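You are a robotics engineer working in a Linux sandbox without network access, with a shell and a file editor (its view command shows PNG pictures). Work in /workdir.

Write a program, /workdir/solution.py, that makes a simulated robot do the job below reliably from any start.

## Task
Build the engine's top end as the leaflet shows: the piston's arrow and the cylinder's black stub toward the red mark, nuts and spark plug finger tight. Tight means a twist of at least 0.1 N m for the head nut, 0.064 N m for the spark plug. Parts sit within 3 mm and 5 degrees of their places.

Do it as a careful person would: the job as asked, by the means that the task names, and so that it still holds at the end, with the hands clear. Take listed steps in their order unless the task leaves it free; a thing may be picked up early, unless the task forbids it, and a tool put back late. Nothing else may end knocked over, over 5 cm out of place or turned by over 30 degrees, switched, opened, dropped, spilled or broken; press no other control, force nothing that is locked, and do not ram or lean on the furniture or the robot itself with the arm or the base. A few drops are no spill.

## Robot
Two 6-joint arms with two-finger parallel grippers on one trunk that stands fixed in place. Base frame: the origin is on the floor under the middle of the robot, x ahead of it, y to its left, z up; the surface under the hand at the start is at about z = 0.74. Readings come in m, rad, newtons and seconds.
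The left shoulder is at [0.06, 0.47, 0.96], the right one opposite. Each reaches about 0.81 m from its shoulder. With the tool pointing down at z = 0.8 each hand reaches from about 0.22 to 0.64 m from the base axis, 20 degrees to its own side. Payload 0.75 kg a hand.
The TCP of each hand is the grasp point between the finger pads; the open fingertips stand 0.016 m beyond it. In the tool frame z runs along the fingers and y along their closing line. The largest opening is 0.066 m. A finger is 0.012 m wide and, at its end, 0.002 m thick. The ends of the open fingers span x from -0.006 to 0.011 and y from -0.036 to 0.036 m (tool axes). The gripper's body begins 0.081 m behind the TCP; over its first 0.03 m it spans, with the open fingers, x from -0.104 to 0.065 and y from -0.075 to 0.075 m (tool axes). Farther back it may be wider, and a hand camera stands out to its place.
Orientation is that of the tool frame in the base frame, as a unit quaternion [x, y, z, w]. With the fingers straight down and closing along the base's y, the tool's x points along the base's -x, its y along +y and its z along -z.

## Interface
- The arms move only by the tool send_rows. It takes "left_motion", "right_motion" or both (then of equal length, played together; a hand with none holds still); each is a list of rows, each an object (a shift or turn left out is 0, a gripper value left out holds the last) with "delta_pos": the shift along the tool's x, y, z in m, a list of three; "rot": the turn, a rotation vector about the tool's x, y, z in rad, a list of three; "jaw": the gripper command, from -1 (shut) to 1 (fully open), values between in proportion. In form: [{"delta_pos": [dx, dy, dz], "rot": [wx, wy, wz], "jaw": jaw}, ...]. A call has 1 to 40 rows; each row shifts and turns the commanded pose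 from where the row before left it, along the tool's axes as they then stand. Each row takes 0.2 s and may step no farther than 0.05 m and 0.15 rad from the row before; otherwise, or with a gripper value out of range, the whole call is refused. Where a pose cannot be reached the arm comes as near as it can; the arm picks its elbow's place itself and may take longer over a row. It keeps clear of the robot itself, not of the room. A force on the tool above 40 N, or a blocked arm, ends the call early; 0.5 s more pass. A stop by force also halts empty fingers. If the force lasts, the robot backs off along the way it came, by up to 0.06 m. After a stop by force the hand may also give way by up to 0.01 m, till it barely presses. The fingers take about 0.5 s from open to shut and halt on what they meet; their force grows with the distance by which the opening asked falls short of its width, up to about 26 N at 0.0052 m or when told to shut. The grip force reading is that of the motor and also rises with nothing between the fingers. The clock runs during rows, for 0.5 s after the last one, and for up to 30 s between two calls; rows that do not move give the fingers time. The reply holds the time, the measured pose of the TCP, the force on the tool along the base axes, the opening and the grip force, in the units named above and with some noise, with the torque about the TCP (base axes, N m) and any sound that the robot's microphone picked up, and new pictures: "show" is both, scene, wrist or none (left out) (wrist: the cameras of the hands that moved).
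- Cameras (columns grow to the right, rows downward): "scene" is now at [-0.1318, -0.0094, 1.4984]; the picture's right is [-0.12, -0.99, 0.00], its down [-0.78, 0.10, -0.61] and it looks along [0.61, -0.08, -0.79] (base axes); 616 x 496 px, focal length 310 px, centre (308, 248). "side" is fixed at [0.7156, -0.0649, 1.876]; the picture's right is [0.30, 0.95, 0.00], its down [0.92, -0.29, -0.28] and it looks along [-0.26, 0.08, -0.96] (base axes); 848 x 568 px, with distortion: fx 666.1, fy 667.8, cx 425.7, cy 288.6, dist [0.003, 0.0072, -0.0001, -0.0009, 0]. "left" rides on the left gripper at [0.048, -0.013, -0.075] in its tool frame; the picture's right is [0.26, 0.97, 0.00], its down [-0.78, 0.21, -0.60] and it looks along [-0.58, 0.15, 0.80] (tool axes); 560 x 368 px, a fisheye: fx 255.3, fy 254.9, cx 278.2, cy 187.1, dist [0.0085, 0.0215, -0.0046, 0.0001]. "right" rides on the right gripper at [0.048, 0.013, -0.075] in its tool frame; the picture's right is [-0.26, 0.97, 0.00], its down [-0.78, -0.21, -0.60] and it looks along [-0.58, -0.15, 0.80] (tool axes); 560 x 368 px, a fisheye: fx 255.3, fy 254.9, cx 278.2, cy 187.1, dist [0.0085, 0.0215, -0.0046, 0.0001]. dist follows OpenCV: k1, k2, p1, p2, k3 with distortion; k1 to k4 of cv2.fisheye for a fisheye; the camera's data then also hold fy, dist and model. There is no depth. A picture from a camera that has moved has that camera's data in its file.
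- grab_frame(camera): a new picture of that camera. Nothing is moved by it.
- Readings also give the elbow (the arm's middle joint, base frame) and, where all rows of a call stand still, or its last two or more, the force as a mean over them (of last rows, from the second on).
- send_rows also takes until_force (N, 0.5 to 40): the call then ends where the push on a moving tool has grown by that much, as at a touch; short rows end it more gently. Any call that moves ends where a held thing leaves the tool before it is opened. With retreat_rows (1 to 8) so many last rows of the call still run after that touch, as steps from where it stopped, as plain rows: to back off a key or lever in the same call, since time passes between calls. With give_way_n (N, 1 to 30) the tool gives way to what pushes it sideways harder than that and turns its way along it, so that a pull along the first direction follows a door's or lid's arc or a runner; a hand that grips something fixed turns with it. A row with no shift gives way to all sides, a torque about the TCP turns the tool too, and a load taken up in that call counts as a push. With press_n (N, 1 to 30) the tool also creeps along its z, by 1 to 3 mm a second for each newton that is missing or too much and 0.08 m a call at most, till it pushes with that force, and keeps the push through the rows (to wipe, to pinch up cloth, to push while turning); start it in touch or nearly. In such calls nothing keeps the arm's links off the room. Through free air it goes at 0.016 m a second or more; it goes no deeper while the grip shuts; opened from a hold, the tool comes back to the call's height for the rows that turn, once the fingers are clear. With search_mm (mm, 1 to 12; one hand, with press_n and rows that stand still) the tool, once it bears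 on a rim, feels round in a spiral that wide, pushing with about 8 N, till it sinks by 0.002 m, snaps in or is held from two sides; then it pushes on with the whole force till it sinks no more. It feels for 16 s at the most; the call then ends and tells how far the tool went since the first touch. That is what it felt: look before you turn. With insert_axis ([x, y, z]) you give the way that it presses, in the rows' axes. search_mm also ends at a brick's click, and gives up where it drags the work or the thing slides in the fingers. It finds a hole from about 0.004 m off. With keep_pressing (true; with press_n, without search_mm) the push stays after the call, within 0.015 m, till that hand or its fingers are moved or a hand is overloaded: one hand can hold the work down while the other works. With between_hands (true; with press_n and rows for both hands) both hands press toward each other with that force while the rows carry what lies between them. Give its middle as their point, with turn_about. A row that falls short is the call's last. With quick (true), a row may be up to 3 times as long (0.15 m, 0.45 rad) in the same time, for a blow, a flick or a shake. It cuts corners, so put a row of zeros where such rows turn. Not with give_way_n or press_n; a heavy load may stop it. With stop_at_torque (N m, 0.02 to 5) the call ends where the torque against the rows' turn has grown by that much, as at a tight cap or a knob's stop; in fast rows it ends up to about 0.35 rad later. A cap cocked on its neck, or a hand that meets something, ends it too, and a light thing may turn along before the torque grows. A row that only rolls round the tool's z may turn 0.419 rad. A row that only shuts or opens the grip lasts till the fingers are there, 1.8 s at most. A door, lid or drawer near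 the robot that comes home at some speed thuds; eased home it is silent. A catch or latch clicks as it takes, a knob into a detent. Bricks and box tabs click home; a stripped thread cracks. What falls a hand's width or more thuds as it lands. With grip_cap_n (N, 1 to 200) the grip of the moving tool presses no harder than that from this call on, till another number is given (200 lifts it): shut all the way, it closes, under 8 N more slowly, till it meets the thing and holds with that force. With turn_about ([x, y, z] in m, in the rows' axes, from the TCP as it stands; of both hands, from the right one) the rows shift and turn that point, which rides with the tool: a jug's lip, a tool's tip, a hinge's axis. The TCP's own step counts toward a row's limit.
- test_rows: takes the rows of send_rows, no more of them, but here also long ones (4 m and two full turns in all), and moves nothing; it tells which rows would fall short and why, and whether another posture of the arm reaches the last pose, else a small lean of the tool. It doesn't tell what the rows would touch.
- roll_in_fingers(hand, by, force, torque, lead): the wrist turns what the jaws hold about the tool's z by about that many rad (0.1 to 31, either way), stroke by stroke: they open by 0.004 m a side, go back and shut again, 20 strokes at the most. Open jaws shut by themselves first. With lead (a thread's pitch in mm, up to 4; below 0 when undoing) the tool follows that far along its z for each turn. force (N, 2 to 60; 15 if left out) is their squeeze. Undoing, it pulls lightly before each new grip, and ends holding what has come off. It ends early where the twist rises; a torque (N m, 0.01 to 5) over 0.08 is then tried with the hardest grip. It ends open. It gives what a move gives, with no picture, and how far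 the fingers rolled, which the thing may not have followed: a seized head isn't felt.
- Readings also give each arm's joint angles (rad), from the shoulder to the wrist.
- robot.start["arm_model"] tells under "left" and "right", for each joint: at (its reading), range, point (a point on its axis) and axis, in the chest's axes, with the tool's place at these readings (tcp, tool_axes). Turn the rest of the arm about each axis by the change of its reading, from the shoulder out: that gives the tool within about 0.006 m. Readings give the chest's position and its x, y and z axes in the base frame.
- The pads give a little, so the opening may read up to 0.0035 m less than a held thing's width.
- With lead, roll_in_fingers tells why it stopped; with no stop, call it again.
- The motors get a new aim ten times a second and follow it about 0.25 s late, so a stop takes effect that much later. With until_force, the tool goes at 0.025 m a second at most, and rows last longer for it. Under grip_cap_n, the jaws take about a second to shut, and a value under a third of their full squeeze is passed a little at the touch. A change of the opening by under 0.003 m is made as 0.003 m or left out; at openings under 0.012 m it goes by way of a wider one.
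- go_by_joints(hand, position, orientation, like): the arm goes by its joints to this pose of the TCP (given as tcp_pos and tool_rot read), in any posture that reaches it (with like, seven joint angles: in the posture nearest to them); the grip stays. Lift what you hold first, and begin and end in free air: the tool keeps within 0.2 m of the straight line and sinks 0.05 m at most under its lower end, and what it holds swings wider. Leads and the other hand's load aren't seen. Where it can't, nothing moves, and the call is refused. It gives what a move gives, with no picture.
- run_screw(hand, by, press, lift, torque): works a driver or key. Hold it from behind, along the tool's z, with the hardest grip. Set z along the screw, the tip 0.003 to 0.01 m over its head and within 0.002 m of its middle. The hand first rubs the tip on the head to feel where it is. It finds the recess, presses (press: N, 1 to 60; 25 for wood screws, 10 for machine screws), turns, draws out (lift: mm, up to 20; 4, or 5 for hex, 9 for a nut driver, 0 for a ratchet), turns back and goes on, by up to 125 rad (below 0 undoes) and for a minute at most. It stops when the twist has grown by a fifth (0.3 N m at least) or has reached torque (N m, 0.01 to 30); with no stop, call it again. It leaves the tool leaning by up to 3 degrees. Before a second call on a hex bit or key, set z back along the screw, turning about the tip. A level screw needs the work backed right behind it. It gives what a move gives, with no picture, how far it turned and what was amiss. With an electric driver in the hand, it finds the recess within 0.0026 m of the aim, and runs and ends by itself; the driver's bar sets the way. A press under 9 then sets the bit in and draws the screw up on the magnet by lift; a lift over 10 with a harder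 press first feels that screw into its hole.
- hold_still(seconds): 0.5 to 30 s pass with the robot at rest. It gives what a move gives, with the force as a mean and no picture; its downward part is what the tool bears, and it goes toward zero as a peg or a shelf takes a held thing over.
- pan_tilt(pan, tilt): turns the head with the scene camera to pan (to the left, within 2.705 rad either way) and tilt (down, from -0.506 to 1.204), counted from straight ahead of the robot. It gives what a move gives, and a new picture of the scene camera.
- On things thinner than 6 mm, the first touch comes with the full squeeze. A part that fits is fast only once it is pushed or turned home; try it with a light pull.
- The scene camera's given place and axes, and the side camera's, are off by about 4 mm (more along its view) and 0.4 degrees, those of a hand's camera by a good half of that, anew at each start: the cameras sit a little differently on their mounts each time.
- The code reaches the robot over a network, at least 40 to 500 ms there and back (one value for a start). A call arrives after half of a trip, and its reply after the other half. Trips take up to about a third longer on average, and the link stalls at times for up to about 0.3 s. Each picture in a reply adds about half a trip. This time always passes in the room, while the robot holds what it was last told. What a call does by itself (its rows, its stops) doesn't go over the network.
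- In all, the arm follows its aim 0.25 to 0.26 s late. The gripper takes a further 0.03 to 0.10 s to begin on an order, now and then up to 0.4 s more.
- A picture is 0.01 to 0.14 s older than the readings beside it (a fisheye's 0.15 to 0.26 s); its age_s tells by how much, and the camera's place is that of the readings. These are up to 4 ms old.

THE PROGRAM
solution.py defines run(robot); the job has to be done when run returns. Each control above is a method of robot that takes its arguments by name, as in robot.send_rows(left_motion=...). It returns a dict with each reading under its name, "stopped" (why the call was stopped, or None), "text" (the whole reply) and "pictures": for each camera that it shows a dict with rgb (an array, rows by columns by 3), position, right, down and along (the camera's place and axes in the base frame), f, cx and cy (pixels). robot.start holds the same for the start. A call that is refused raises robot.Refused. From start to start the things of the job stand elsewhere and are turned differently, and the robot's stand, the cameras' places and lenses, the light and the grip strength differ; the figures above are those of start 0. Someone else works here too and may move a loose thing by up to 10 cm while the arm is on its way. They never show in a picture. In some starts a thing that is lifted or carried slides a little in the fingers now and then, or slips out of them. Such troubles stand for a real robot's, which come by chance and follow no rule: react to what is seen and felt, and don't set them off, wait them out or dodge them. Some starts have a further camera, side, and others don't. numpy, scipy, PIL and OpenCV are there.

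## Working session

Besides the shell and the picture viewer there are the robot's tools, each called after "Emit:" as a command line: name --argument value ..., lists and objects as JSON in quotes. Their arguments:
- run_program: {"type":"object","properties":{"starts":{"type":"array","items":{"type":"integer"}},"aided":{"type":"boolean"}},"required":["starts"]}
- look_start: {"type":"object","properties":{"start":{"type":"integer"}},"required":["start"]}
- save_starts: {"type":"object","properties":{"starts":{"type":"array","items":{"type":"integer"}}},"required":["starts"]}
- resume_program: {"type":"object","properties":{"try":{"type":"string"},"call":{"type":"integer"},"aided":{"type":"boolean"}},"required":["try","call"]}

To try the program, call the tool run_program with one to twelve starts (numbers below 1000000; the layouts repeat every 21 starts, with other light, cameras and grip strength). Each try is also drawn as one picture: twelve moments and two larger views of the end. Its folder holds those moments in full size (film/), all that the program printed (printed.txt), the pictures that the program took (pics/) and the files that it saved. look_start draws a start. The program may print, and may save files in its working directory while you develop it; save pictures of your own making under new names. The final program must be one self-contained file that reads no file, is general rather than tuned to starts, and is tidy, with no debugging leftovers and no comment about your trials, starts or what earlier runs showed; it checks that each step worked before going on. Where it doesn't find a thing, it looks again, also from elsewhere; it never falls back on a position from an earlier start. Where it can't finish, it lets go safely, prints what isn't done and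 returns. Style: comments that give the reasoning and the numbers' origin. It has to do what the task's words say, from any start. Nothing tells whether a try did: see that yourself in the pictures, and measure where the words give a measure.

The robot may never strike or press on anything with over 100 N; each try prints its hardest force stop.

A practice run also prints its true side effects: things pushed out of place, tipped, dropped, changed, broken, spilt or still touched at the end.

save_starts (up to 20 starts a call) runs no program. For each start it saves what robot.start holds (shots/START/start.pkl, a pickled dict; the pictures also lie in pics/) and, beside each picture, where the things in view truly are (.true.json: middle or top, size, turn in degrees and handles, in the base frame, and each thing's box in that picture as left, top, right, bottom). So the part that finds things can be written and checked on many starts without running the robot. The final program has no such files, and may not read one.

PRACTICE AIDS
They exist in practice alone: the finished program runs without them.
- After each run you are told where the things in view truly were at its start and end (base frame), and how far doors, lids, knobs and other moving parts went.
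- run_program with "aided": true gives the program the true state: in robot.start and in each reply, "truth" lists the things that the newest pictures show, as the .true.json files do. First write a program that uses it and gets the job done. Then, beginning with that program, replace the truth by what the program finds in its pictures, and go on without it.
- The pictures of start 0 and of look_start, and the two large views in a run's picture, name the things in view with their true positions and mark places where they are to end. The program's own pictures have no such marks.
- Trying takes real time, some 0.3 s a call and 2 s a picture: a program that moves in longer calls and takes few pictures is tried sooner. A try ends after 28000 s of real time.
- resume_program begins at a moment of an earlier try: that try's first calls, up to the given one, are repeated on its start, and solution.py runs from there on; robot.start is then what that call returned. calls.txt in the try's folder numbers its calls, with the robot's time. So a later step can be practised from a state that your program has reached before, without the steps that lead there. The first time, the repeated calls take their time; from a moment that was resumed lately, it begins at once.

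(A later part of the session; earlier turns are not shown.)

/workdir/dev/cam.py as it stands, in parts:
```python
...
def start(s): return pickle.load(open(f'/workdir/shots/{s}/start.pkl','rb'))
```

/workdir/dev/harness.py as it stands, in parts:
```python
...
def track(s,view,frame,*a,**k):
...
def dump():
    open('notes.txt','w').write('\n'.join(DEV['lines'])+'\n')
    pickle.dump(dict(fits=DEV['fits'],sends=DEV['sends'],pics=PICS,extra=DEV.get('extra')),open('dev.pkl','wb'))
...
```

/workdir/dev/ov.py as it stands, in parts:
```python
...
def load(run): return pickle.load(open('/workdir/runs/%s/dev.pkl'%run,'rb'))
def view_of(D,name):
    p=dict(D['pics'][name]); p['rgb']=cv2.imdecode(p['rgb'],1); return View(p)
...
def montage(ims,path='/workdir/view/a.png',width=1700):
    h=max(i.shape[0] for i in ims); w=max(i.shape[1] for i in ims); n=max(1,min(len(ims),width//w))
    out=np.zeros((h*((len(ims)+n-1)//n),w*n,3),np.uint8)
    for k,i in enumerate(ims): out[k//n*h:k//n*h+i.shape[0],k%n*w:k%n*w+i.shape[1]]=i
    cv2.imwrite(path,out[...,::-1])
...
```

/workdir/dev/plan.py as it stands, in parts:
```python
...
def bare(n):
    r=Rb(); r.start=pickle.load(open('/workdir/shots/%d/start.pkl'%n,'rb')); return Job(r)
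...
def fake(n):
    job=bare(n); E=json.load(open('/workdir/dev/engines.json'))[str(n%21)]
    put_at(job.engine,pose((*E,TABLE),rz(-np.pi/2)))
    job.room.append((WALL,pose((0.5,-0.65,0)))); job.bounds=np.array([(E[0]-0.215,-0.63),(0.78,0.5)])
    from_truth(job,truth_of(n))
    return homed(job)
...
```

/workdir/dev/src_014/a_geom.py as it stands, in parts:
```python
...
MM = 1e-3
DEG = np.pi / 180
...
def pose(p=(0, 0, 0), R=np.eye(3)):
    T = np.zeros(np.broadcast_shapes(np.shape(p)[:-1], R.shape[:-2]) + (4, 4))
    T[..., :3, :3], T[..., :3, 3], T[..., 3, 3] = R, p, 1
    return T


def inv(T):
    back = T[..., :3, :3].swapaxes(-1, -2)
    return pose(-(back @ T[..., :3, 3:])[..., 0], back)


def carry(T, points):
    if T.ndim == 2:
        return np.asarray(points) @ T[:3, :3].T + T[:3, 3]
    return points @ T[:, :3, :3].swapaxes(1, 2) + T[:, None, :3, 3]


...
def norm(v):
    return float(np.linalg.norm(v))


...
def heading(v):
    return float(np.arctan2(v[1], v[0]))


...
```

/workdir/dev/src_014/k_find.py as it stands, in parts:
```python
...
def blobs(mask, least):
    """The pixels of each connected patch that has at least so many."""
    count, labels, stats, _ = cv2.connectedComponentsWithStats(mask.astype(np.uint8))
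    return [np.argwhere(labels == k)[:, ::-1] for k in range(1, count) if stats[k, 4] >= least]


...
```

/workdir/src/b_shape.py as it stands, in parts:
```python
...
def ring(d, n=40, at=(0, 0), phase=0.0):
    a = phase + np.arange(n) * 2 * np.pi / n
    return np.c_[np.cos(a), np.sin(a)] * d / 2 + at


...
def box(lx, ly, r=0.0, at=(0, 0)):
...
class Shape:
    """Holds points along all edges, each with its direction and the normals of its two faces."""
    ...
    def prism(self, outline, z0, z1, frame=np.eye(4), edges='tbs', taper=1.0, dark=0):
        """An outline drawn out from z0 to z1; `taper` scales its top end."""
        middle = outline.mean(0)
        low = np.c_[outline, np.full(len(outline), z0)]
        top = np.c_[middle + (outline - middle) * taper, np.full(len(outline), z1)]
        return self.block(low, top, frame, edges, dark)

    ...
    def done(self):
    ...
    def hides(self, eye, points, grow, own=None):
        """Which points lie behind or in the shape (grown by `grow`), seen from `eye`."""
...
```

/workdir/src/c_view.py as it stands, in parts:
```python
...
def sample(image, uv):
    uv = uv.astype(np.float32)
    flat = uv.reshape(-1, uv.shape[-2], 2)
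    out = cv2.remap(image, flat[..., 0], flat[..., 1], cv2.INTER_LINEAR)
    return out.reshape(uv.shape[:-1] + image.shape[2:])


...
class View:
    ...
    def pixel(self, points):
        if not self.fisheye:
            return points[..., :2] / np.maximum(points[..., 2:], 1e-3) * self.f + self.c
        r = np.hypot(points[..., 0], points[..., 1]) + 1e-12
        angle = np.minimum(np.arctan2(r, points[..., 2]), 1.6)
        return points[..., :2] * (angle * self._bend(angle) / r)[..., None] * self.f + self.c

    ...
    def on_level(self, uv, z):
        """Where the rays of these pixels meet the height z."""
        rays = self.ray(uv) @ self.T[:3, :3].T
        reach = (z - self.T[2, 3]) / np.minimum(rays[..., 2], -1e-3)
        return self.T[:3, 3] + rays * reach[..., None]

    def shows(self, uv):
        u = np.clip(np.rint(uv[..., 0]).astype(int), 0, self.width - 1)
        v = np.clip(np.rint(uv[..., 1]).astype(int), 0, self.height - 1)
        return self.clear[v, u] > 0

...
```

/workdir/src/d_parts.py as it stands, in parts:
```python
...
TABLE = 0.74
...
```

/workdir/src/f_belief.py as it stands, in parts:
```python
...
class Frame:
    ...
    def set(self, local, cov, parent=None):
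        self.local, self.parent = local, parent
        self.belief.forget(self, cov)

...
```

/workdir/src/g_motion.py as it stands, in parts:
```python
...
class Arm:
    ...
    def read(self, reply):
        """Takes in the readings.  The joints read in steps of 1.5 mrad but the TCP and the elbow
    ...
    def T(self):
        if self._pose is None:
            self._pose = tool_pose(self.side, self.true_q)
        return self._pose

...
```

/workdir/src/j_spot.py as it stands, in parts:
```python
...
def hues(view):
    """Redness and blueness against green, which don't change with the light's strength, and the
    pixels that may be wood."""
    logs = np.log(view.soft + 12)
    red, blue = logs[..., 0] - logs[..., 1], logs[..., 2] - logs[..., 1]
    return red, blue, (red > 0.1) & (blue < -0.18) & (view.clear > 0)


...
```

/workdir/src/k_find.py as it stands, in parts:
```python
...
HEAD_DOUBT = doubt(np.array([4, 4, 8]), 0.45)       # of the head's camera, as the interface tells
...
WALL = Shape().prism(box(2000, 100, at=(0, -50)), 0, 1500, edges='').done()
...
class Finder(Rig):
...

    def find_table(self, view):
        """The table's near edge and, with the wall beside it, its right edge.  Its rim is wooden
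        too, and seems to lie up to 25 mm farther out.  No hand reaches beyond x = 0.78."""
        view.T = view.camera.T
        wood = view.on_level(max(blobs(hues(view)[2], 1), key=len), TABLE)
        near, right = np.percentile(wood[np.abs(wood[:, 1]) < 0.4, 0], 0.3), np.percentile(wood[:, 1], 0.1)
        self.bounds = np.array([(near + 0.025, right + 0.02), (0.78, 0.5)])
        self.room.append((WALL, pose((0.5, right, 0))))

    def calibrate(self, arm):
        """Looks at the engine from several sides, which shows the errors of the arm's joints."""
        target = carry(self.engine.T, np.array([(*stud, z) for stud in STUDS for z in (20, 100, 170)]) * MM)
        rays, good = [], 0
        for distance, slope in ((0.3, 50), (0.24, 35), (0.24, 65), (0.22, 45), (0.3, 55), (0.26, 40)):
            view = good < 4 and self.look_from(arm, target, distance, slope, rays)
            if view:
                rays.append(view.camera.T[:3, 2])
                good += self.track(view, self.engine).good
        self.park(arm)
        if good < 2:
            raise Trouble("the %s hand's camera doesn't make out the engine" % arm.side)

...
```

View /workdir/view/a.png

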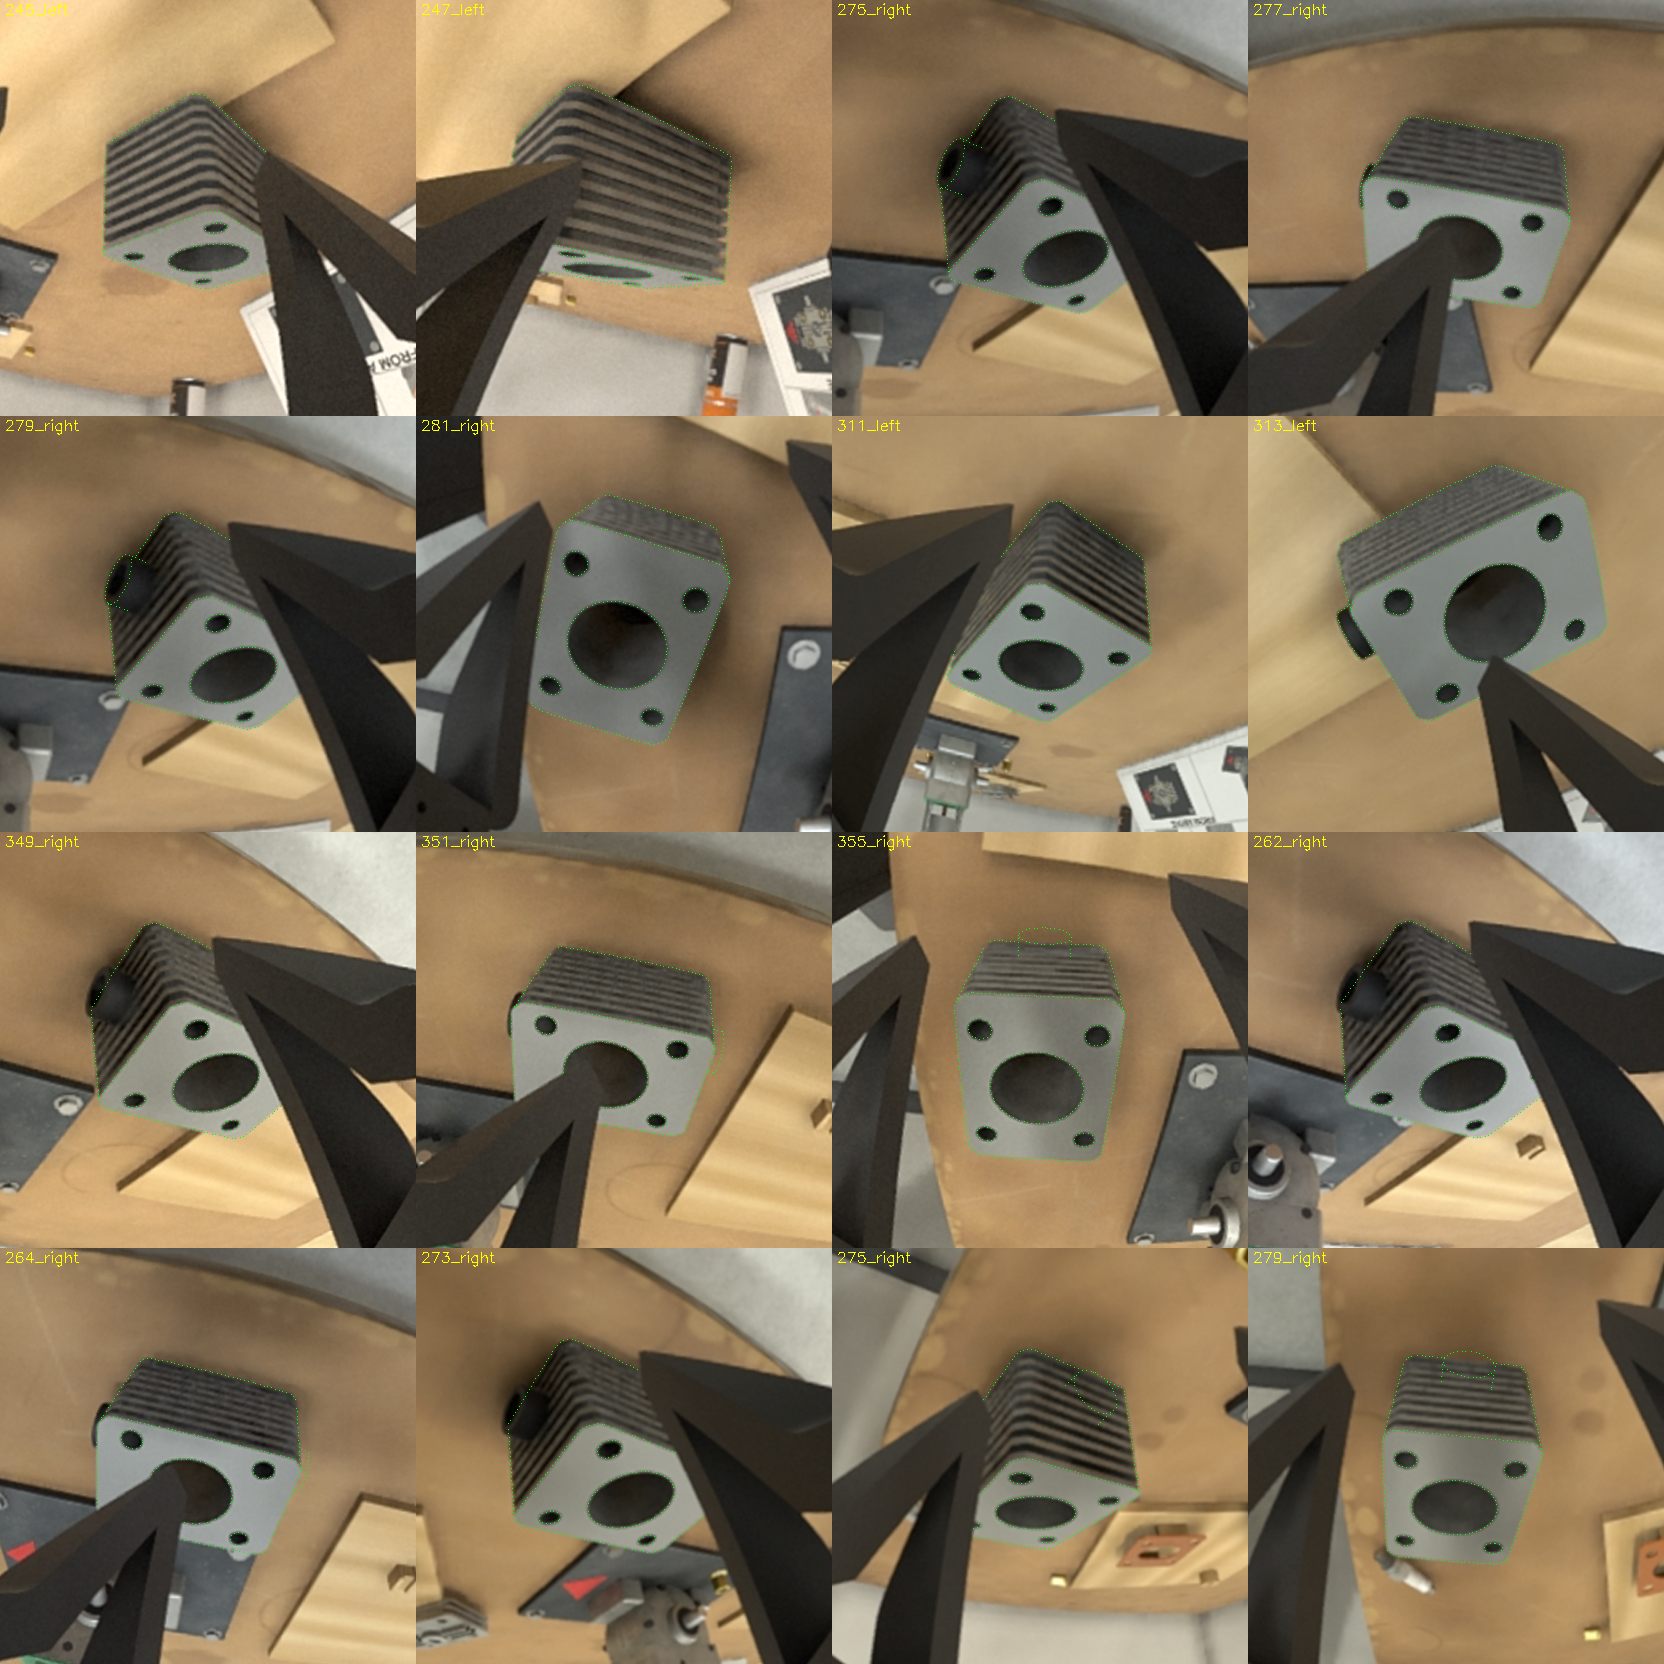

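```bash
cd /workdir; cat > dev/stub.py <<'E'
exec(open('/workdir/dev/det.py').read())
BODY=Shape().prism(box(82,60),-1,55).done()
PTS=np.array([(x,*p) for x in np.arange(42,49.1,1) for d in (4,10,16) for p in ring(d,int(1.5*d),(0,20.5))])*MM
def measure(v,T):
    out=[]
    top=np.array([(x,y,54) for x in (-34,-26,26,34) for y in (-10,0,10)])*MM
    ref=np.median(sample(v.soft,v.pixel(carry(T,top))).mean(1))
    for e in (1,-1):
        P=PTS*[e,1,1]; uv=v.pixel(carry(T,P)); ok=v.shows(uv)&~BODY.hides(inv(T)[:3,3],P,0.0)
        for sh,W in v.covers: ok&=~sh.hides(inv(W)[:3,3],carry(inv(W)@T,P),0.002)
        if ok.sum()<10: out.append((0,0,0,0)); continue
        px=np.unique(np.rint(uv[ok]).astype(int),axis=0); b=v.soft[px[:,1],px[:,0]].mean(1)
        out.append((len(px),np.percentile(b,50),np.percentile(b,80),ref))
    return out
rows=[]
for r in sorted(glob.glob('runs/01[3456]_*')):
    D=load(r[5:])
    for f in D['fits']:
        if f['what']=='cylinder' and f['good'] and 'scene' not in f['pic']:
            t=[t for t in f['truth'] if t['name']=='finned cylinder']
            if not t: continue
            W=f['cam']@f['T']; s=np.cos(heading(W[:3,0])-t[0]['yaw']*DEG)
            v=view_of(D,f['pic']); v.T=f['cam']; v.covers=[(eval(k),T) for k,T in f['covers'] if k]
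            for e,m in zip((1,-1),measure(v,f['T'])):
                if m[0]: rows.append((r[5:],f['pic'],f['held'],W[2,3]>0.8,e*s>0,*m))
pickle.dump(rows,open('/tmp/stub.pkl','wb'))
for has in (True,False):
  for lo,hi in ((0,25),(25,60),(60,150),(150,1e9)):
    R=[x for x in rows if x[4]==has and lo<=x[5]<hi]
    if R: print(has,lo,len(R),'p80/ref',np.percentile([x[7]/x[8] for x in R],[0,2,10,50,90,98,100]).round(2),'p80',np.percentile([x[7] for x in R],[0,2,10,50,90,98,100]).round())
E
OMP_NUM_THREADS=1 python dev/stub.py
```

```text
True 0 6 p80/ref [0.16 0.16 0.16 0.18 0.29 0.36 0.38] p80 [ 7.  7.  7.  8. 34. 43. 46.]
True 25 31 p80/ref [0.12 0.14 0.16 0.21 0.38 0.49 0.64] p80 [ 6.  7.  8. 10. 45. 50. 50.]
True 60 60 p80/ref [0.17 0.17 0.2  0.29 0.34 0.37 0.41] p80 [ 9. 11. 21. 32. 50. 54. 56.]
True 150 101 p80/ref [0.1  0.12 0.14 0.22 0.64 0.9  1.15] p80 [13. 14. 16. 26. 51. 59. 73.]
False 0 12 p80/ref [0.88 0.89 0.9  3.77 4.38 4.4  4.4 ] p80 [121. 122. 125. 209. 229. 235. 237.]
False 25 32 p80/ref [0.69 0.7  0.72 1.67 5.21 5.78 6.04] p80 [ 91.  93.  96. 115. 215. 225. 229.]
False 60 68 p80/ref [0.38 0.44 0.5  0.69 1.   1.36 4.81] p80 [ 46.  53.  61.  91. 126. 154. 214.]
False 150 113 p80/ref [0.32 0.39 0.48 0.65 1.45 2.54 2.68] p80 [ 41.  52.  61.  83. 112. 160. 178.]
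```

```bash
cd /workdir; python - <<'E'
import pickle,numpy as np
rows=pickle.load(open('/tmp/stub.pkl','rb'))
for held in (False,True):
  for high in (False,True):
    for has in (True,False):
        R=[x for x in rows if x[4]==has and x[2]==held and x[3]==high and x[5]>=25]
        if R: print('held',held,'high',high,'has',has,len(R),np.percentile([x[7]/x[8] for x in R],[0,2,10,50,90,98,100]).round(2),np.percentile([x[7] for x in R],[0,2,10,50,90,98,100]).round())
for x in rows:
    if not x[2] and x[5]>=25 and (x[7]/x[8]>0.34 if x[4] else x[7]/x[8]<0.47): print(x[:6],np.round(x[6:]),round(x[7]/x[8],2))
E
```

```text
held False high False has True 120 [0.1  0.12 0.17 0.27 0.36 0.4  0.64] [13. 16. 20. 32. 50. 56. 59.]
held False high False has False 166 [0.32 0.39 0.49 0.66 0.95 1.11 2.28] [ 41.  52.  60.  84. 121. 134. 162.]
held False high True has True 10 [0.14 0.14 0.15 0.2  0.49 0.51 0.51] [13. 13. 14. 25. 50. 53. 54.]
held False high True has False 5 [0.55 0.55 0.55 0.65 1.26 1.3  1.3 ] [ 65.  67.  72.  88. 148. 172. 178.]
held True high False has True 5 [0.15 0.15 0.15 0.26 0.5  0.53 0.54] [23. 23. 23. 27. 64. 71. 73.]
held True high False has False 9 [0.44 0.45 0.5  0.7  1.12 1.16 1.17] [ 65.  66.  74.  84. 115. 115. 116.]
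held True high True has True 57 [0.14 0.14 0.15 0.2  0.74 0.95 1.15] [ 6.  7.  9. 17. 39. 54. 58.]
held True high True has False 33 [0.64 0.64 0.79 2.68 5.19 5.77 6.04] [ 68.  76.  84. 177. 215. 224. 229.]
('013_start5', '228_right', False, np.False_, np.True_, 146) [ 31.  50. 135.] 0.37
('015_start1', '092_left', False, np.False_, np.False_, 136) [ 52.  55. 119.] 0.46
('015_start1', '254_left', False, np.False_, np.False_, 145) [ 55.  57. 127.] 0.45
('015_start1', '494_left', False, np.False_, np.False_, 141) [ 48.  53. 114.] 0.46
('015_start2', '085_right', False, np.False_, np.False_, 125) [ 39.  46. 122.] 0.38
('015_start2', '250_left', False, np.False_, np.False_, 152) [ 56.  61. 133.] 0.46
('015_start2', '330_left', False, np.False_, np.False_, 146) [ 51.  56. 126.] 0.44
('015_start6', '072_left', False, np.False_, np.True_, 42) [ 23.  40. 112.] 0.36
('015_start6', '152_left', False, np.False_, np.True_, 35) [ 31.  45. 118.] 0.38
('015_start6', '230_left', False, np.False_, np.True_, 42) [ 30.  44. 119.] 0.37
('015_start6', '308_left', False, np.False_, np.True_, 45) [ 27.  44. 117.] 0.38
('015_start6', '386_left', False, np.False_, np.True_, 50) [ 33.  49. 124.] 0.4
('015_start6', '464_left', False, np.False_, np.True_, 48) [ 32.  46. 122.] 0.38
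('015_start6', '514_left', False, np.False_, np.True_, 140) [ 34.  40. 113.] 0.35
('016_start0', '271_right', False, np.False_, np.False_, 277) [ 42.  58. 127.] 0.45
('016_start0', '275_right', False, np.False_, np.False_, 285) [ 40.  53. 130.] 0.4
('016_start1', '034_left', False, np.False_, np.False_, 215) [ 39.  47. 118.] 0.4
('016_start10', '285_right', False, np.False_, np.True_, 235) [ 40.  49. 127.] 0.39
('016_start10', '288_right', False, np.False_, np.True_, 258) [ 41.  49. 123.] 0.4
('016_start10', '312_right', False, np.True_, np.True_, 226) [ 42.  54. 105.] 0.51
('016_start10', '312_left', False, np.True_, np.True_, 222) [ 28.  50. 102.] 0.49
('016_start12', '311_left', False, np.False_, np.False_, 261) [ 36.  41. 129.] 0.32
('016_start2', '056_left', False, np.False_, np.True_, 90) [ 19.  44. 123.] 0.36
('016_start2', '177_left', False, np.False_, np.False_, 302) [ 39.  52. 119.] 0.44
('016_start2', '181_left', False, np.False_, np.False_, 274) [ 47.  53. 123.] 0.43
('016_start5', '273_left', False, np.False_, np.True_, 103) [ 41.  53. 141.] 0.37
('016_start5', '276_left', False, np.False_, np.True_, 115) [ 41.  53. 128.] 0.41
('016_start5', '298_left', False, np.False_, np.False_, 262) [ 46.  54. 147.] 0.37
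('016_start5', '300_left', False, np.False_, np.True_, 51) [42. 50. 79.] 0.64
('016_start5', '302_left', False, np.False_, np.False_, 269) [ 49.  56. 144.] 0.39
```

```bash
cd /workdir; python - <<'E'
s=open('dev/stub.py').read()
s=s.replace("out.append((len(px),np.percentile(b,50),np.percentile(b,80),ref))","""g=np.hypot(v.gx[px[:,1],px[:,0],:3].mean(1),v.gy[px[:,1],px[:,0],:3].mean(1)); c=v.soft[px[:,1],px[:,0]]
        out.append((len(px),np.percentile(b,50),np.percentile(b,80),ref,np.median(g),np.median(np.log((c[:,0]+12)/(c[:,2]+12))),norm(T[:3,3]),np.percentile(v.soft[v.clear>0].mean(1),75)))""")
s=s[:s.index('for has in')]
open('dev/stub.py','w').write(s)
E
OMP_NUM_THREADS=1 python dev/stub.py; cat > /tmp/p.py <<'E'
import pickle,numpy as np,cv2
rows=[x for x in pickle.load(open('/tmp/stub.pkl','rb')) if x[5]>=25]
im=np.full((600,1800,3),255,np.uint8)
for x in rows:
    n,p50,p80,ref,g,red,d,amb=x[5:]
    col=(0,0,255) if x[4] else (255,0,0)
    for k,(a,b) in enumerate([(np.log(p80/amb),np.log(g/amb)*0.6+1.5),(np.log(p80/amb),red*4-2),(np.log(p80/ref),red*4-2)]):
        cv2.circle(im,(int(600*k+470+a*130),int(150-b*130)),4 if d<0.25 else 2,col,1 if x[2] else -1)
cv2.imwrite('/workdir/view/a.png',im)
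E
python /tmp/p.py
```

```text
(no output)
```

View /workdir/view/a.png

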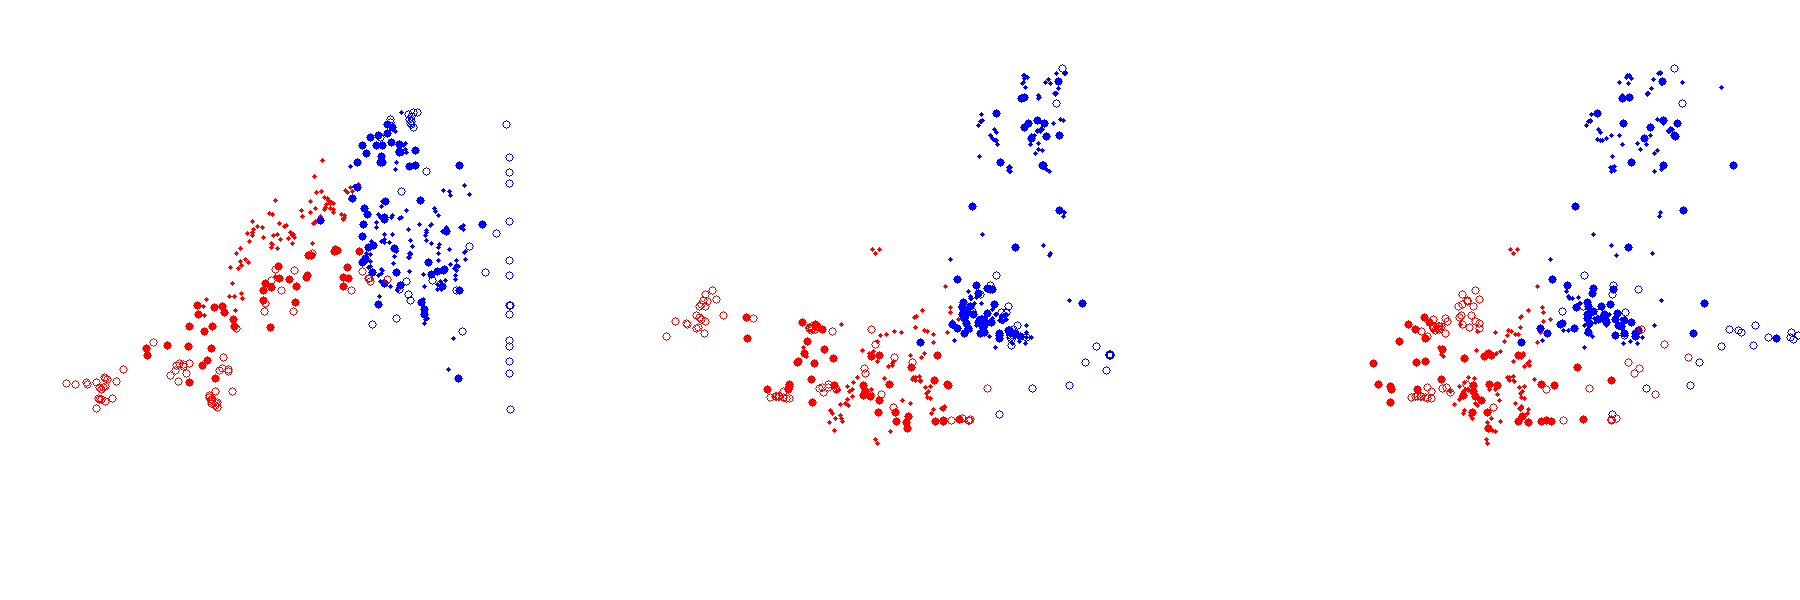

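```bash
cd /workdir; python - <<'E'
s=open('dev/stub.py').read()
s=s.replace("np.median(np.log((c[:,0]+12)/(c[:,2]+12))),norm(T[:3,3]),np.percentile(v.soft[v.clear>0].mean(1),75)))","np.median(np.log((c[:,0]+12)/(c[:,2]+12)))-WR,norm(T[:3,3]),WB))")
s=s.replace("    out=[]\n","    out=[]; red,blue,wood=hues(v); WR=np.median((red-blue)[wood]); WB=np.median(v.soft[wood].mean(1))\n")
open('dev/stub.py','w').write(s)
E
OMP_NUM_THREADS=1 python dev/stub.py; cat > /tmp/p.py <<'E'
import pickle,numpy as np,cv2
from scipy.optimize import minimize
rows=[x for x in pickle.load(open('/tmp/stub.pkl','rb')) if x[5]>=25 and not x[2]]
y=np.array([1 if x[4] else -1 for x in rows]); F=np.array([(np.log(x[7]/x[12]),x[10],np.log(x[9]/x[12]),1) for x in rows])
for use in ([0,3],[0,1,3],[0,1,2,3]):
    w=minimize(lambda w:np.logaddexp(0,-y*(F[:,use]@w)).sum()+0.01*(w[:-1]**2).sum(),np.zeros(len(use))).x; w/=abs(w[0]); m=y*(F[:,use]@w)
    print(use,w.round(2),np.sort(m)[:12].round(2),[(rows[i][0][3:],rows[i][1][:3],rows[i][5]) for i in np.argsort(m)[:4]],np.percentile(m,[10,50]))
    if len(use)==3:
        R=[x for x in pickle.load(open('/tmp/stub.pkl','rb')) if x[5]>=25 and x[2]]
        print('held',np.sort([(1 if x[4] else -1)*(np.array([np.log(x[7]/x[12]),x[10],1])@w) for x in R])[:10].round(2))
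E
python /tmp/p.py
```

```text
[0, 3] [-1.   -0.79] [-0.32 -0.07 -0.05 -0.02 -0.02 -0.02  0.    0.    0.02  0.02  0.03  0.03] [('_start12', '311', 261), ('_start5', '298', 262), ('_start1', '034', 215), ('_start6', '386', 50)] [0.09614255 0.46485476]
[0, 1, 3] [-1.   -0.75 -1.13] [-0.29 -0.07 -0.03 -0.03 -0.01  0.    0.01  0.02  0.02  0.02  0.03  0.03] [('_start12', '311', 261), ('_start5', '298', 262), ('_start6', '386', 50), ('_start5', '302', 269)] [0.1438403  0.57683473]
held [-0.16  0.05  0.06  0.07  0.1   0.1   0.17  0.18  0.28  0.32]
[0, 1, 2, 3] [-1.   -0.73 -0.01 -1.15] [-0.3  -0.07 -0.03 -0.03 -0.01 -0.    0.01  0.01  0.02  0.02  0.03  0.03] [('_start12', '311', 261), ('_start5', '298', 262), ('_start6', '386', 50), ('_start5', '302', 269)] [0.13732971 0.57699787]
```

```bash
cd /workdir; cat > dev/stub.py <<'E'
exec(open('/workdir/dev/det.py').read())
BODY=Shape().prism(box(82,60,6),-1,55).done()
def measure(v,T):
    out=[]; eye=inv(T)[:3,3]
    for e in (1,-1):
        lv=[]
        for xs in (np.arange(42,48.6,.5),np.arange(54,62,.5)):
            P=np.array([(e*x,*p) for x in xs for d in (4,8,12,16) for p in ring(d,int(1.5*d),(0,20.5))])*MM
            uv=v.pixel(carry(T,P)); ok=v.shows(uv)&~BODY.hides(eye,eye+2*(P-eye),0.0)
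            for sh,W in v.covers: ok&=~sh.hides(inv(W)[:3,3],carry(inv(W)@T,P),0.002)
            px=np.unique(np.rint(uv[ok]).astype(int),axis=0); b=v.soft[px[:,1],px[:,0]].mean(1)
            lv.append((len(px),np.median(b) if len(px) else 0,np.percentile(b,80) if len(px) else 0))
        out.append((lv[0][0],lv[1][0],lv[0][1],lv[1][2]))
    return out
rows=[]
for r in sorted(glob.glob('runs/01[3456]_*')):
    D=load(r[5:])
    for f in D['fits']:
        if f['what']=='cylinder' and f['good'] and 'scene' not in f['pic']:
            t=[t for t in f['truth'] if t['name']=='finned cylinder']
            if not t: continue
            W=f['cam']@f['T']; s=np.cos(heading(W[:3,0])-t[0]['yaw']*DEG)
            v=view_of(D,f['pic']); v.T=f['cam']; v.covers=[(eval(k),T) for k,T in f['covers'] if k]
            for e,m in zip((1,-1),measure(v,f['T'])):
                if m[0] and m[1]: rows.append((r[5:],f['pic'],f['held'],W[2,3]>0.8,e*s>0,*m))
for high in (False,True):
 for has in (True,False):
  for lo,hi in ((0,10),(10,25),(25,60),(60,1e9)):
    R=[x for x in rows if x[4]==has and lo<=x[5]<hi and x[3]==high]
    if R: print(high,has,lo,len(R),np.percentile([np.log(x[8]/x[7]) for x in R],[0,2,10,50,90,98,100]).round(2))
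E
OMP_NUM_THREADS=1 python dev/stub.py
```

```text
False True 0 9 [0.62 0.68 0.93 1.09 1.68 1.77 1.79]
False True 10 13 [0.76 0.93 1.49 1.78 2.43 2.7  2.79]
False True 25 23 [0.86 0.87 0.91 1.44 2.1  2.56 2.69]
False True 60 58 [0.51 0.74 0.88 1.2  1.58 1.83 1.86]
False False 0 17 [0.06 0.07 0.11 0.18 0.26 0.45 0.53]
False False 10 8 [0.06 0.06 0.07 0.15 0.23 0.25 0.25]
False False 25 31 [-0.27 -0.23  0.01  0.06  0.24  0.43  0.64]
False False 60 61 [-0.6   0.06  0.08  0.22  0.33  0.41  0.86]
True True 25 2 [3.05 3.05 3.06 3.08 3.11 3.11 3.11]
True True 60 50 [0.73 0.74 0.96 2.59 3.07 3.19 3.23]
True False 25 9 [-0.03 -0.03 -0.03  0.14  0.16  0.17  0.17]
True False 60 23 [-0.73 -0.65 -0.01  0.    0.08  0.12  0.13]
```

```bash
cd /workdir; cat > dev/edge.py <<'E'
exec(open('/workdir/dev/det.py').read())
ims=[]
for r in ('016_start2','016_start17','016_start12','016_start20'):
    D=load(r); v=view_of(D,[k for k in D['pics'] if 'scene' in k][0]); red,blue,wood=hues(v)
    ims+=[v.rgb, cv2.applyColorMap(np.clip(red*600,0,255).astype(np.uint8),cv2.COLORMAP_JET)[...,::-1]]
montage(ims,width=2500)
E
OMP_NUM_THREADS=1 python dev/edge.py
```

```text
(no output)
```

View /workdir/view/a.png

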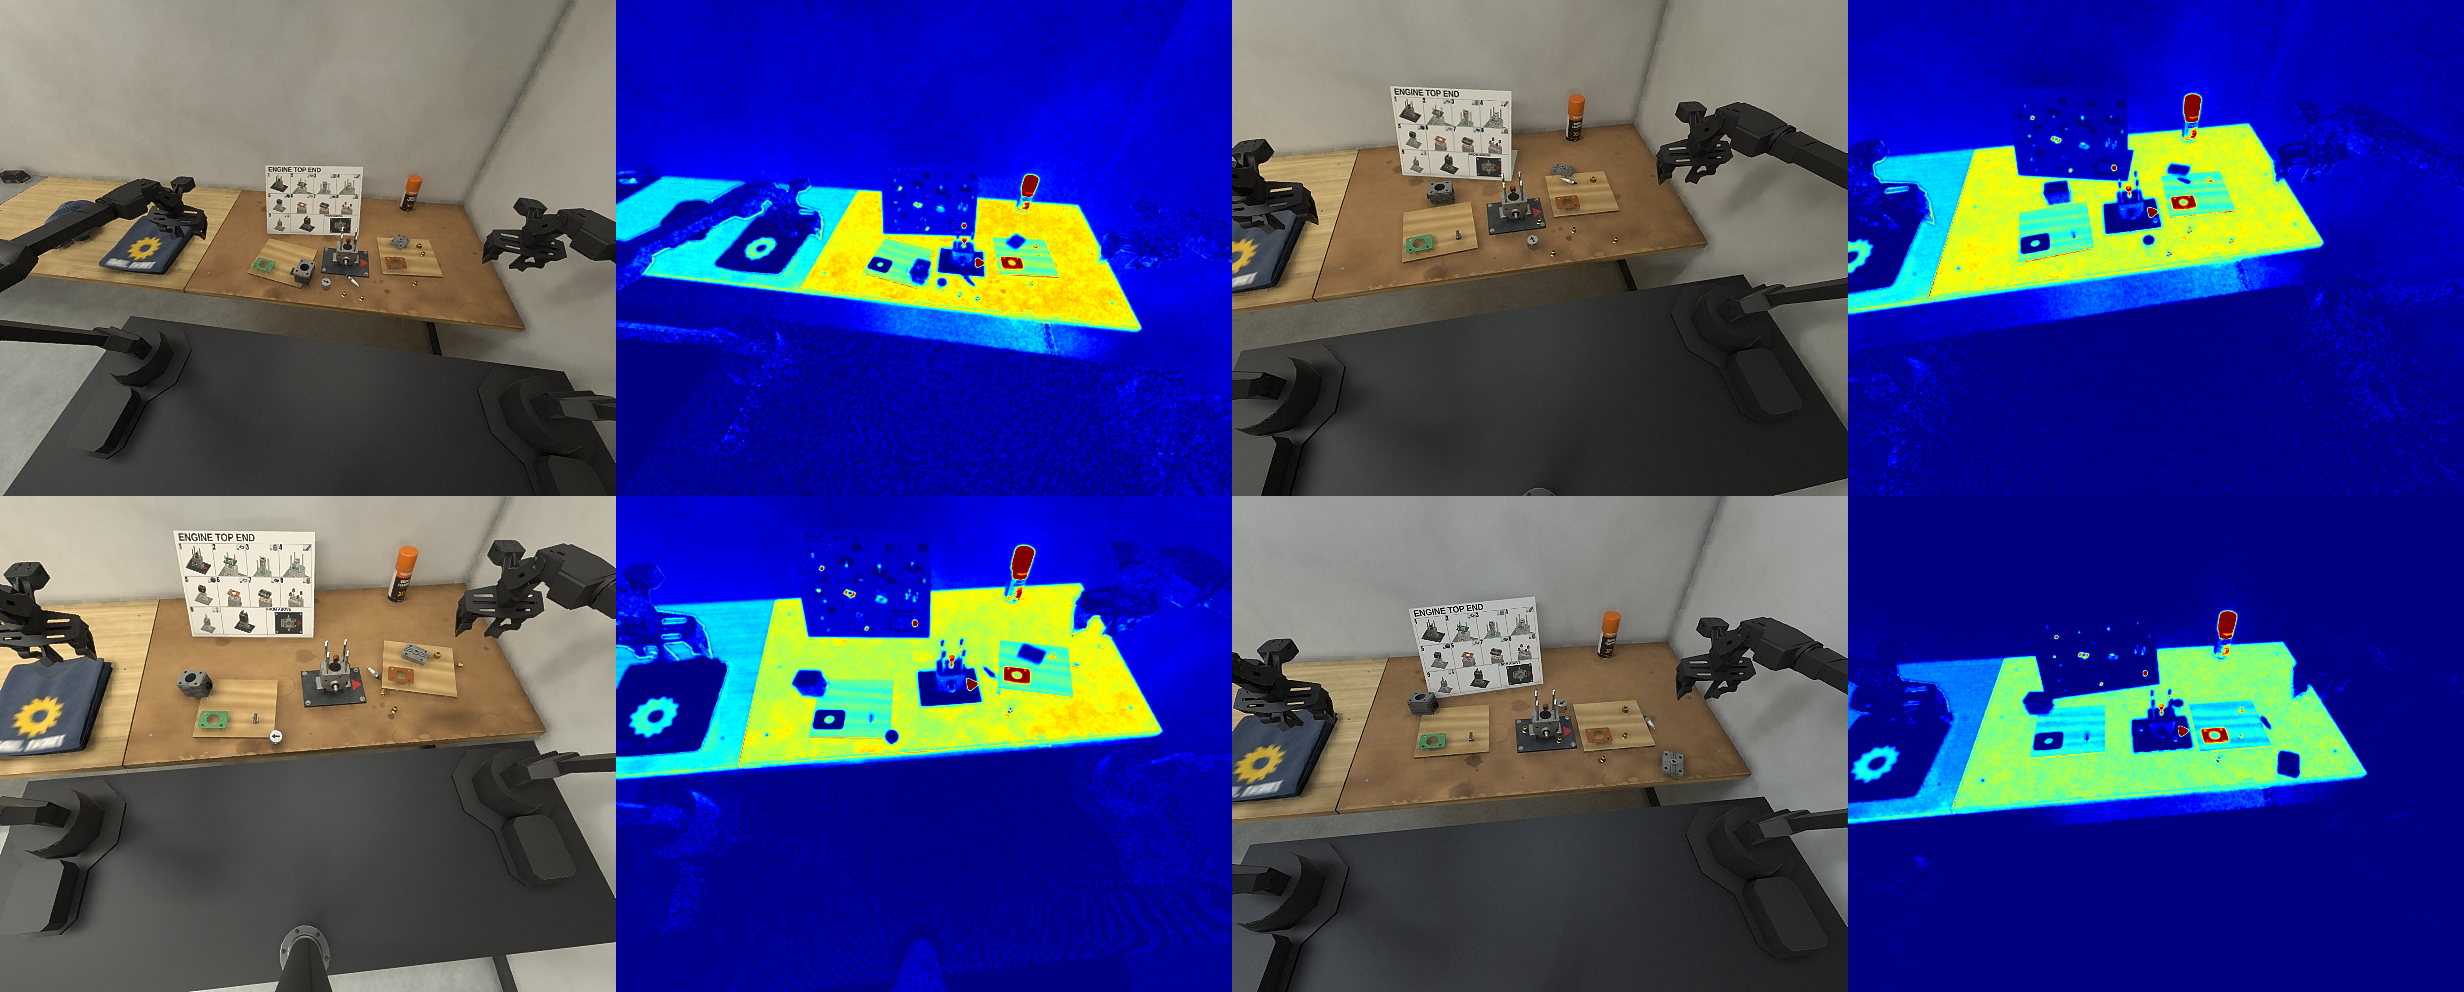

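```bash
cd /workdir; python - <<'E'
s=open('src/k_find.py').read()
a=s.index("    def find_table(self, view):"); b=s.index("    def calibrate(")
s=s[:a]+'''    def find_table(self, view):
        """The table's near edge and, with the wall beside it, its right edge.  The floor under it
        takes on its hue, but is only half as red.  Its rim is wooden too, and seems to lie up to
        20 mm farther out.  No hand reaches beyond x = 0.78."""
        view.T = view.camera.T
        red, _, wood = hues(view)
        top = cv2.blur(red, (3, 3)) > 0.75 * np.percentile(red[wood], 75)
        places = view.on_level(max(blobs(top, 1), key=len), TABLE)
        near, right = np.percentile(places[np.abs(places[:, 1]) < 0.4, 0], 0.3), np.percentile(places[:, 1], 0.1)
        self.bounds = np.array([(near + 0.02, right + 0.02), (0.78, 0.5)])
        self.room.append((WALL, pose((0.5, right, 0))))

'''+s[b:]
open('src/k_find.py','w').write(s)
E
cat > dev/edge.py <<'E'
exec(open('/workdir/dev/det.py').read())
def go(n,v,tag):
    job=fake(n); job.room=job.room[:1]; v.camera=job.head_camera; v.camera.set(v.told,HEAD_DOUBT); job.track(v,job.engine,0.35); job.find_table(v)
    print(tag,np.round(job.bounds[0]-job.engine.T[:2,3],3),end='; ')
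for n in range(40): go(n,View(bare(n).robot.start['pictures']['scene']),n)
for r in sorted(glob.glob('runs/01[56]_*')):
    D=load(r[5:]); go(int(r.split('start')[1]),view_of(D,[k for k in D['pics'] if 'scene' in k][0]),r[5:8]+r[14:])
E
OMP_NUM_THREADS=1 python dev/edge.py
```

```text
0 [-0.203 -0.575]; 1 [-0.203 -0.577]; 2 [-0.206 -0.577]; 3 [-0.206 -0.576]; 4 [-0.206 -0.573]; 5 [-0.204 -0.575]; 6 [-0.202 -0.575]; 7 [-0.201 -0.575]; 8 [-0.203 -0.572]; 9 [-0.204 -0.575]; 10 [-0.202 -0.578]; 11 [-0.204 -0.574]; 12 [-0.203 -0.576]; 13 [-0.202 -0.574]; 14 [-0.203 -0.574]; 15 [-0.202 -0.569]; 16 [-0.203 -0.575]; 17 [-0.208 -0.573]; 18 [-0.203 -0.57 ]; 19 [-0.201 -0.568]; 20 [-0.204 -0.575]; 21 [-0.202 -0.574]; 22 [-0.203 -0.574]; 23 [-0.21  -0.571]; 24 [-0.207 -0.576]; 25 [-0.209 -0.575]; 26 [-0.202 -0.571]; 27 [-0.205 -0.578]; 28 [-0.2   -0.576]; 29 [-0.202 -0.57 ]; 30 [-0.203 -0.571]; 31 [-0.204 -0.569]; 32 [-0.2   -0.569]; 33 [-0.201 -0.574]; 34 [-0.203 -0.571]; 35 [-0.202 -0.573]; 36 [-0.204 -0.569]; 37 [-0.201 -0.572]; 38 [-0.211 -0.574]; 39 [-0.201 -0.572]; 0150 [-0.203 -0.575]; 0151 [-0.204 -0.576]; 01510 [-0.202 -0.577]; 01512 [-0.203 -0.576]; 01514 [-0.203 -0.574]; 01516 [-0.203 -0.575]; 01517 [-0.207 -0.573]; 0152 [-0.206 -0.576]; 01520 [-0.204 -0.574]; 0155 [-0.204 -0.575]; 0156 [-0.202 -0.574]; 0159 [-0.204 -0.575]; 0160 [-0.203 -0.575]; 0161 [-0.204 -0.576]; 01610 [-0.202 -0.577]; 01612 [-0.203 -0.576]; 01617 [-0.208 -0.573]; 0162 [-0.206 -0.576]; 01620 [-0.204 -0.574]; 0165 [-0.204 -0.575]; 
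```

```bash
cd /workdir; for r in 0 5 10 12; do grep "pushed\|pin in\|fit.* pin " runs/016_start$r/notes.txt | tail -9 | cut -c1-70; echo; done
```

```text
 216  515   fit 216_right pin 0.00 n3 s0.0 BAD [0.0 0.0 0.0 0.0 0.0 0.
 216  515 pin in [-0.1 -0.7 -0.8 -0.5 0.2 0.3] TRUE [  1. -24. 125.] y
 220  521   fit 220_left pin 0.45 n37 s0.5  [0.3 -0.5 -0.2 0.0 0.3 -0.
 220  521   fit 220_right pin 0.00 n11 s0.0 BAD [0.0 0.0 0.0 0.0 0.0 0
 226  534   fit 226_left pin 0.00 n4 s0.0 BAD [0.0 0.0 0.0 0.0 0.0 0.0
 226  534   fit 226_right pin 0.00 n10 s0.0 BAD [0.0 0.0 0.0 0.0 0.0 0
 228  539   fit 228_left pin 0.00 n2 s0.0 BAD [0.0 0.0 0.0 0.0 0.0 0.0
 228  539   fit 228_right pin 0.00 n10 s0.0 BAD [0.0 0.0 0.0 0.0 0.0 0
 231  544 pushed TRUE [  1.  -5. 125.] yaw -89.0/0 tilt 90/0 est-true 

 204  529   fit 204_right pin 0.00 n3 s0.0 BAD [0.0 0.0 0.0 0.0 0.0 0.
 204  529 pin in [-0.1 0.4 -0.1 -0.2 -0.4 0.1] TRUE [  2. -22. 125.] y
 208  535   fit 208_left pin 0.51 n34 s1.3  [-0.7 0.7 -1.6 0.0 -0.4 -0
 208  535   fit 208_right pin 0.00 n9 s0.0 BAD [0.0 0.0 0.0 0.0 0.0 0.
 213  546   fit 213_left pin 0.00 n0 s0.0 BAD [0.0 0.0 0.0 0.0 0.0 0.0
 213  546   fit 213_right pin 0.00 n10 s0.0 BAD [0.0 0.0 0.0 0.0 0.0 0
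 216  554   fit 216_left pin 0.00 n0 s0.0 BAD [0.0 0.0 0.0 0.0 0.0 0.0
 216  554   fit 216_right pin 0.00 n9 s0.0 BAD [0.0 0.0 0.0 0.0 0.0 0.
 220  561 pushed TRUE [  2.  -1. 124.] yaw -90.0/0 tilt 90/0 est-true 

 216  558   fit 216_right pin 0.59 n26 s1.9  [0.8 0.5 -0.9 -0.1 -0.5 -
 216  558 pin in [1.0 0.4 -0.4 0.1 0.5 0.3] TRUE [ -1. -18. 125.] yaw 
 220  565   fit 220_left pin 0.47 n23 s0.7  [0.2 0.7 -0.2 -0.0 -0.6 0.
 220  565   fit 220_right pin 0.58 n35 s1.2  [0.3 -0.1 -1.0 -0.0 -1.2 
 227  588   fit 227_left pin 0.00 n0 s0.0 BAD [0.0 0.0 0.0 0.0 0.0 0.0
 227  588   fit 227_right pin 0.57 n36 s0.6  [0.0 -0.0 -0.0 -0.0 -0.7 
 232  604   fit 232_left pin 0.00 n0 s0.0 BAD [0.0 0.0 0.0 0.0 0.0 0.0
 232  604   fit 232_right pin 0.57 n36 s0.4  [-0.0 0.1 0.2 -0.0 -0.3 -
 235  611 pushed TRUE [ -1.  -0. 125.] yaw -90.0/-0 tilt 90/0 est-true

 282  807   fit 282_right pin 0.25 n18 s0.5 BAD [0.4 -0.0 0.1 0.0 -0.0
 282  807 pin in [0.3 -0.4 0.0 -0.4 -0.8 -1.2] TRUE [  1. -24. 125.] y
 286  815   fit 286_left pin 0.49 n35 s1.5  [-0.3 -1.9 0.3 -0.0 1.3 -0
 286  815   fit 286_right pin 0.52 n34 s0.8  [0.5 0.3 0.4 0.1 0.0 -0.9
 295  844   fit 295_left pin 0.00 n0 s0.0 BAD [0.0 0.0 0.0 0.0 0.0 0.0
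 295  844   fit 295_right pin 0.50 n34 s0.7  [0.0 0.1 0.1 0.2 -0.0 -0.
 298  853   fit 298_left pin 0.00 n0 s0.0 BAD [0.0 0.0 0.0 0.0 0.0 0.0
 298  853   fit 298_right pin 0.47 n33 s0.5  [-0.0 0.1 0.0 0.2 -0.1 -0
 301  860 pushed TRUE [  2.  -5. 124.] yaw -92.0/0 tilt 90/0 est-true 
```

```bash
cd /workdir; OMP_NUM_THREADS=1 python dev/ov.py 016_start0 231 220_left:pin 226_right:pin 016_start5 220 208_left:pin 213_right:pin 016_start10 235 220:pin 016_start12 301 286:pin -w piston -s 3 -r 65 -g 1.2 -n
```

```text
(no output)
```

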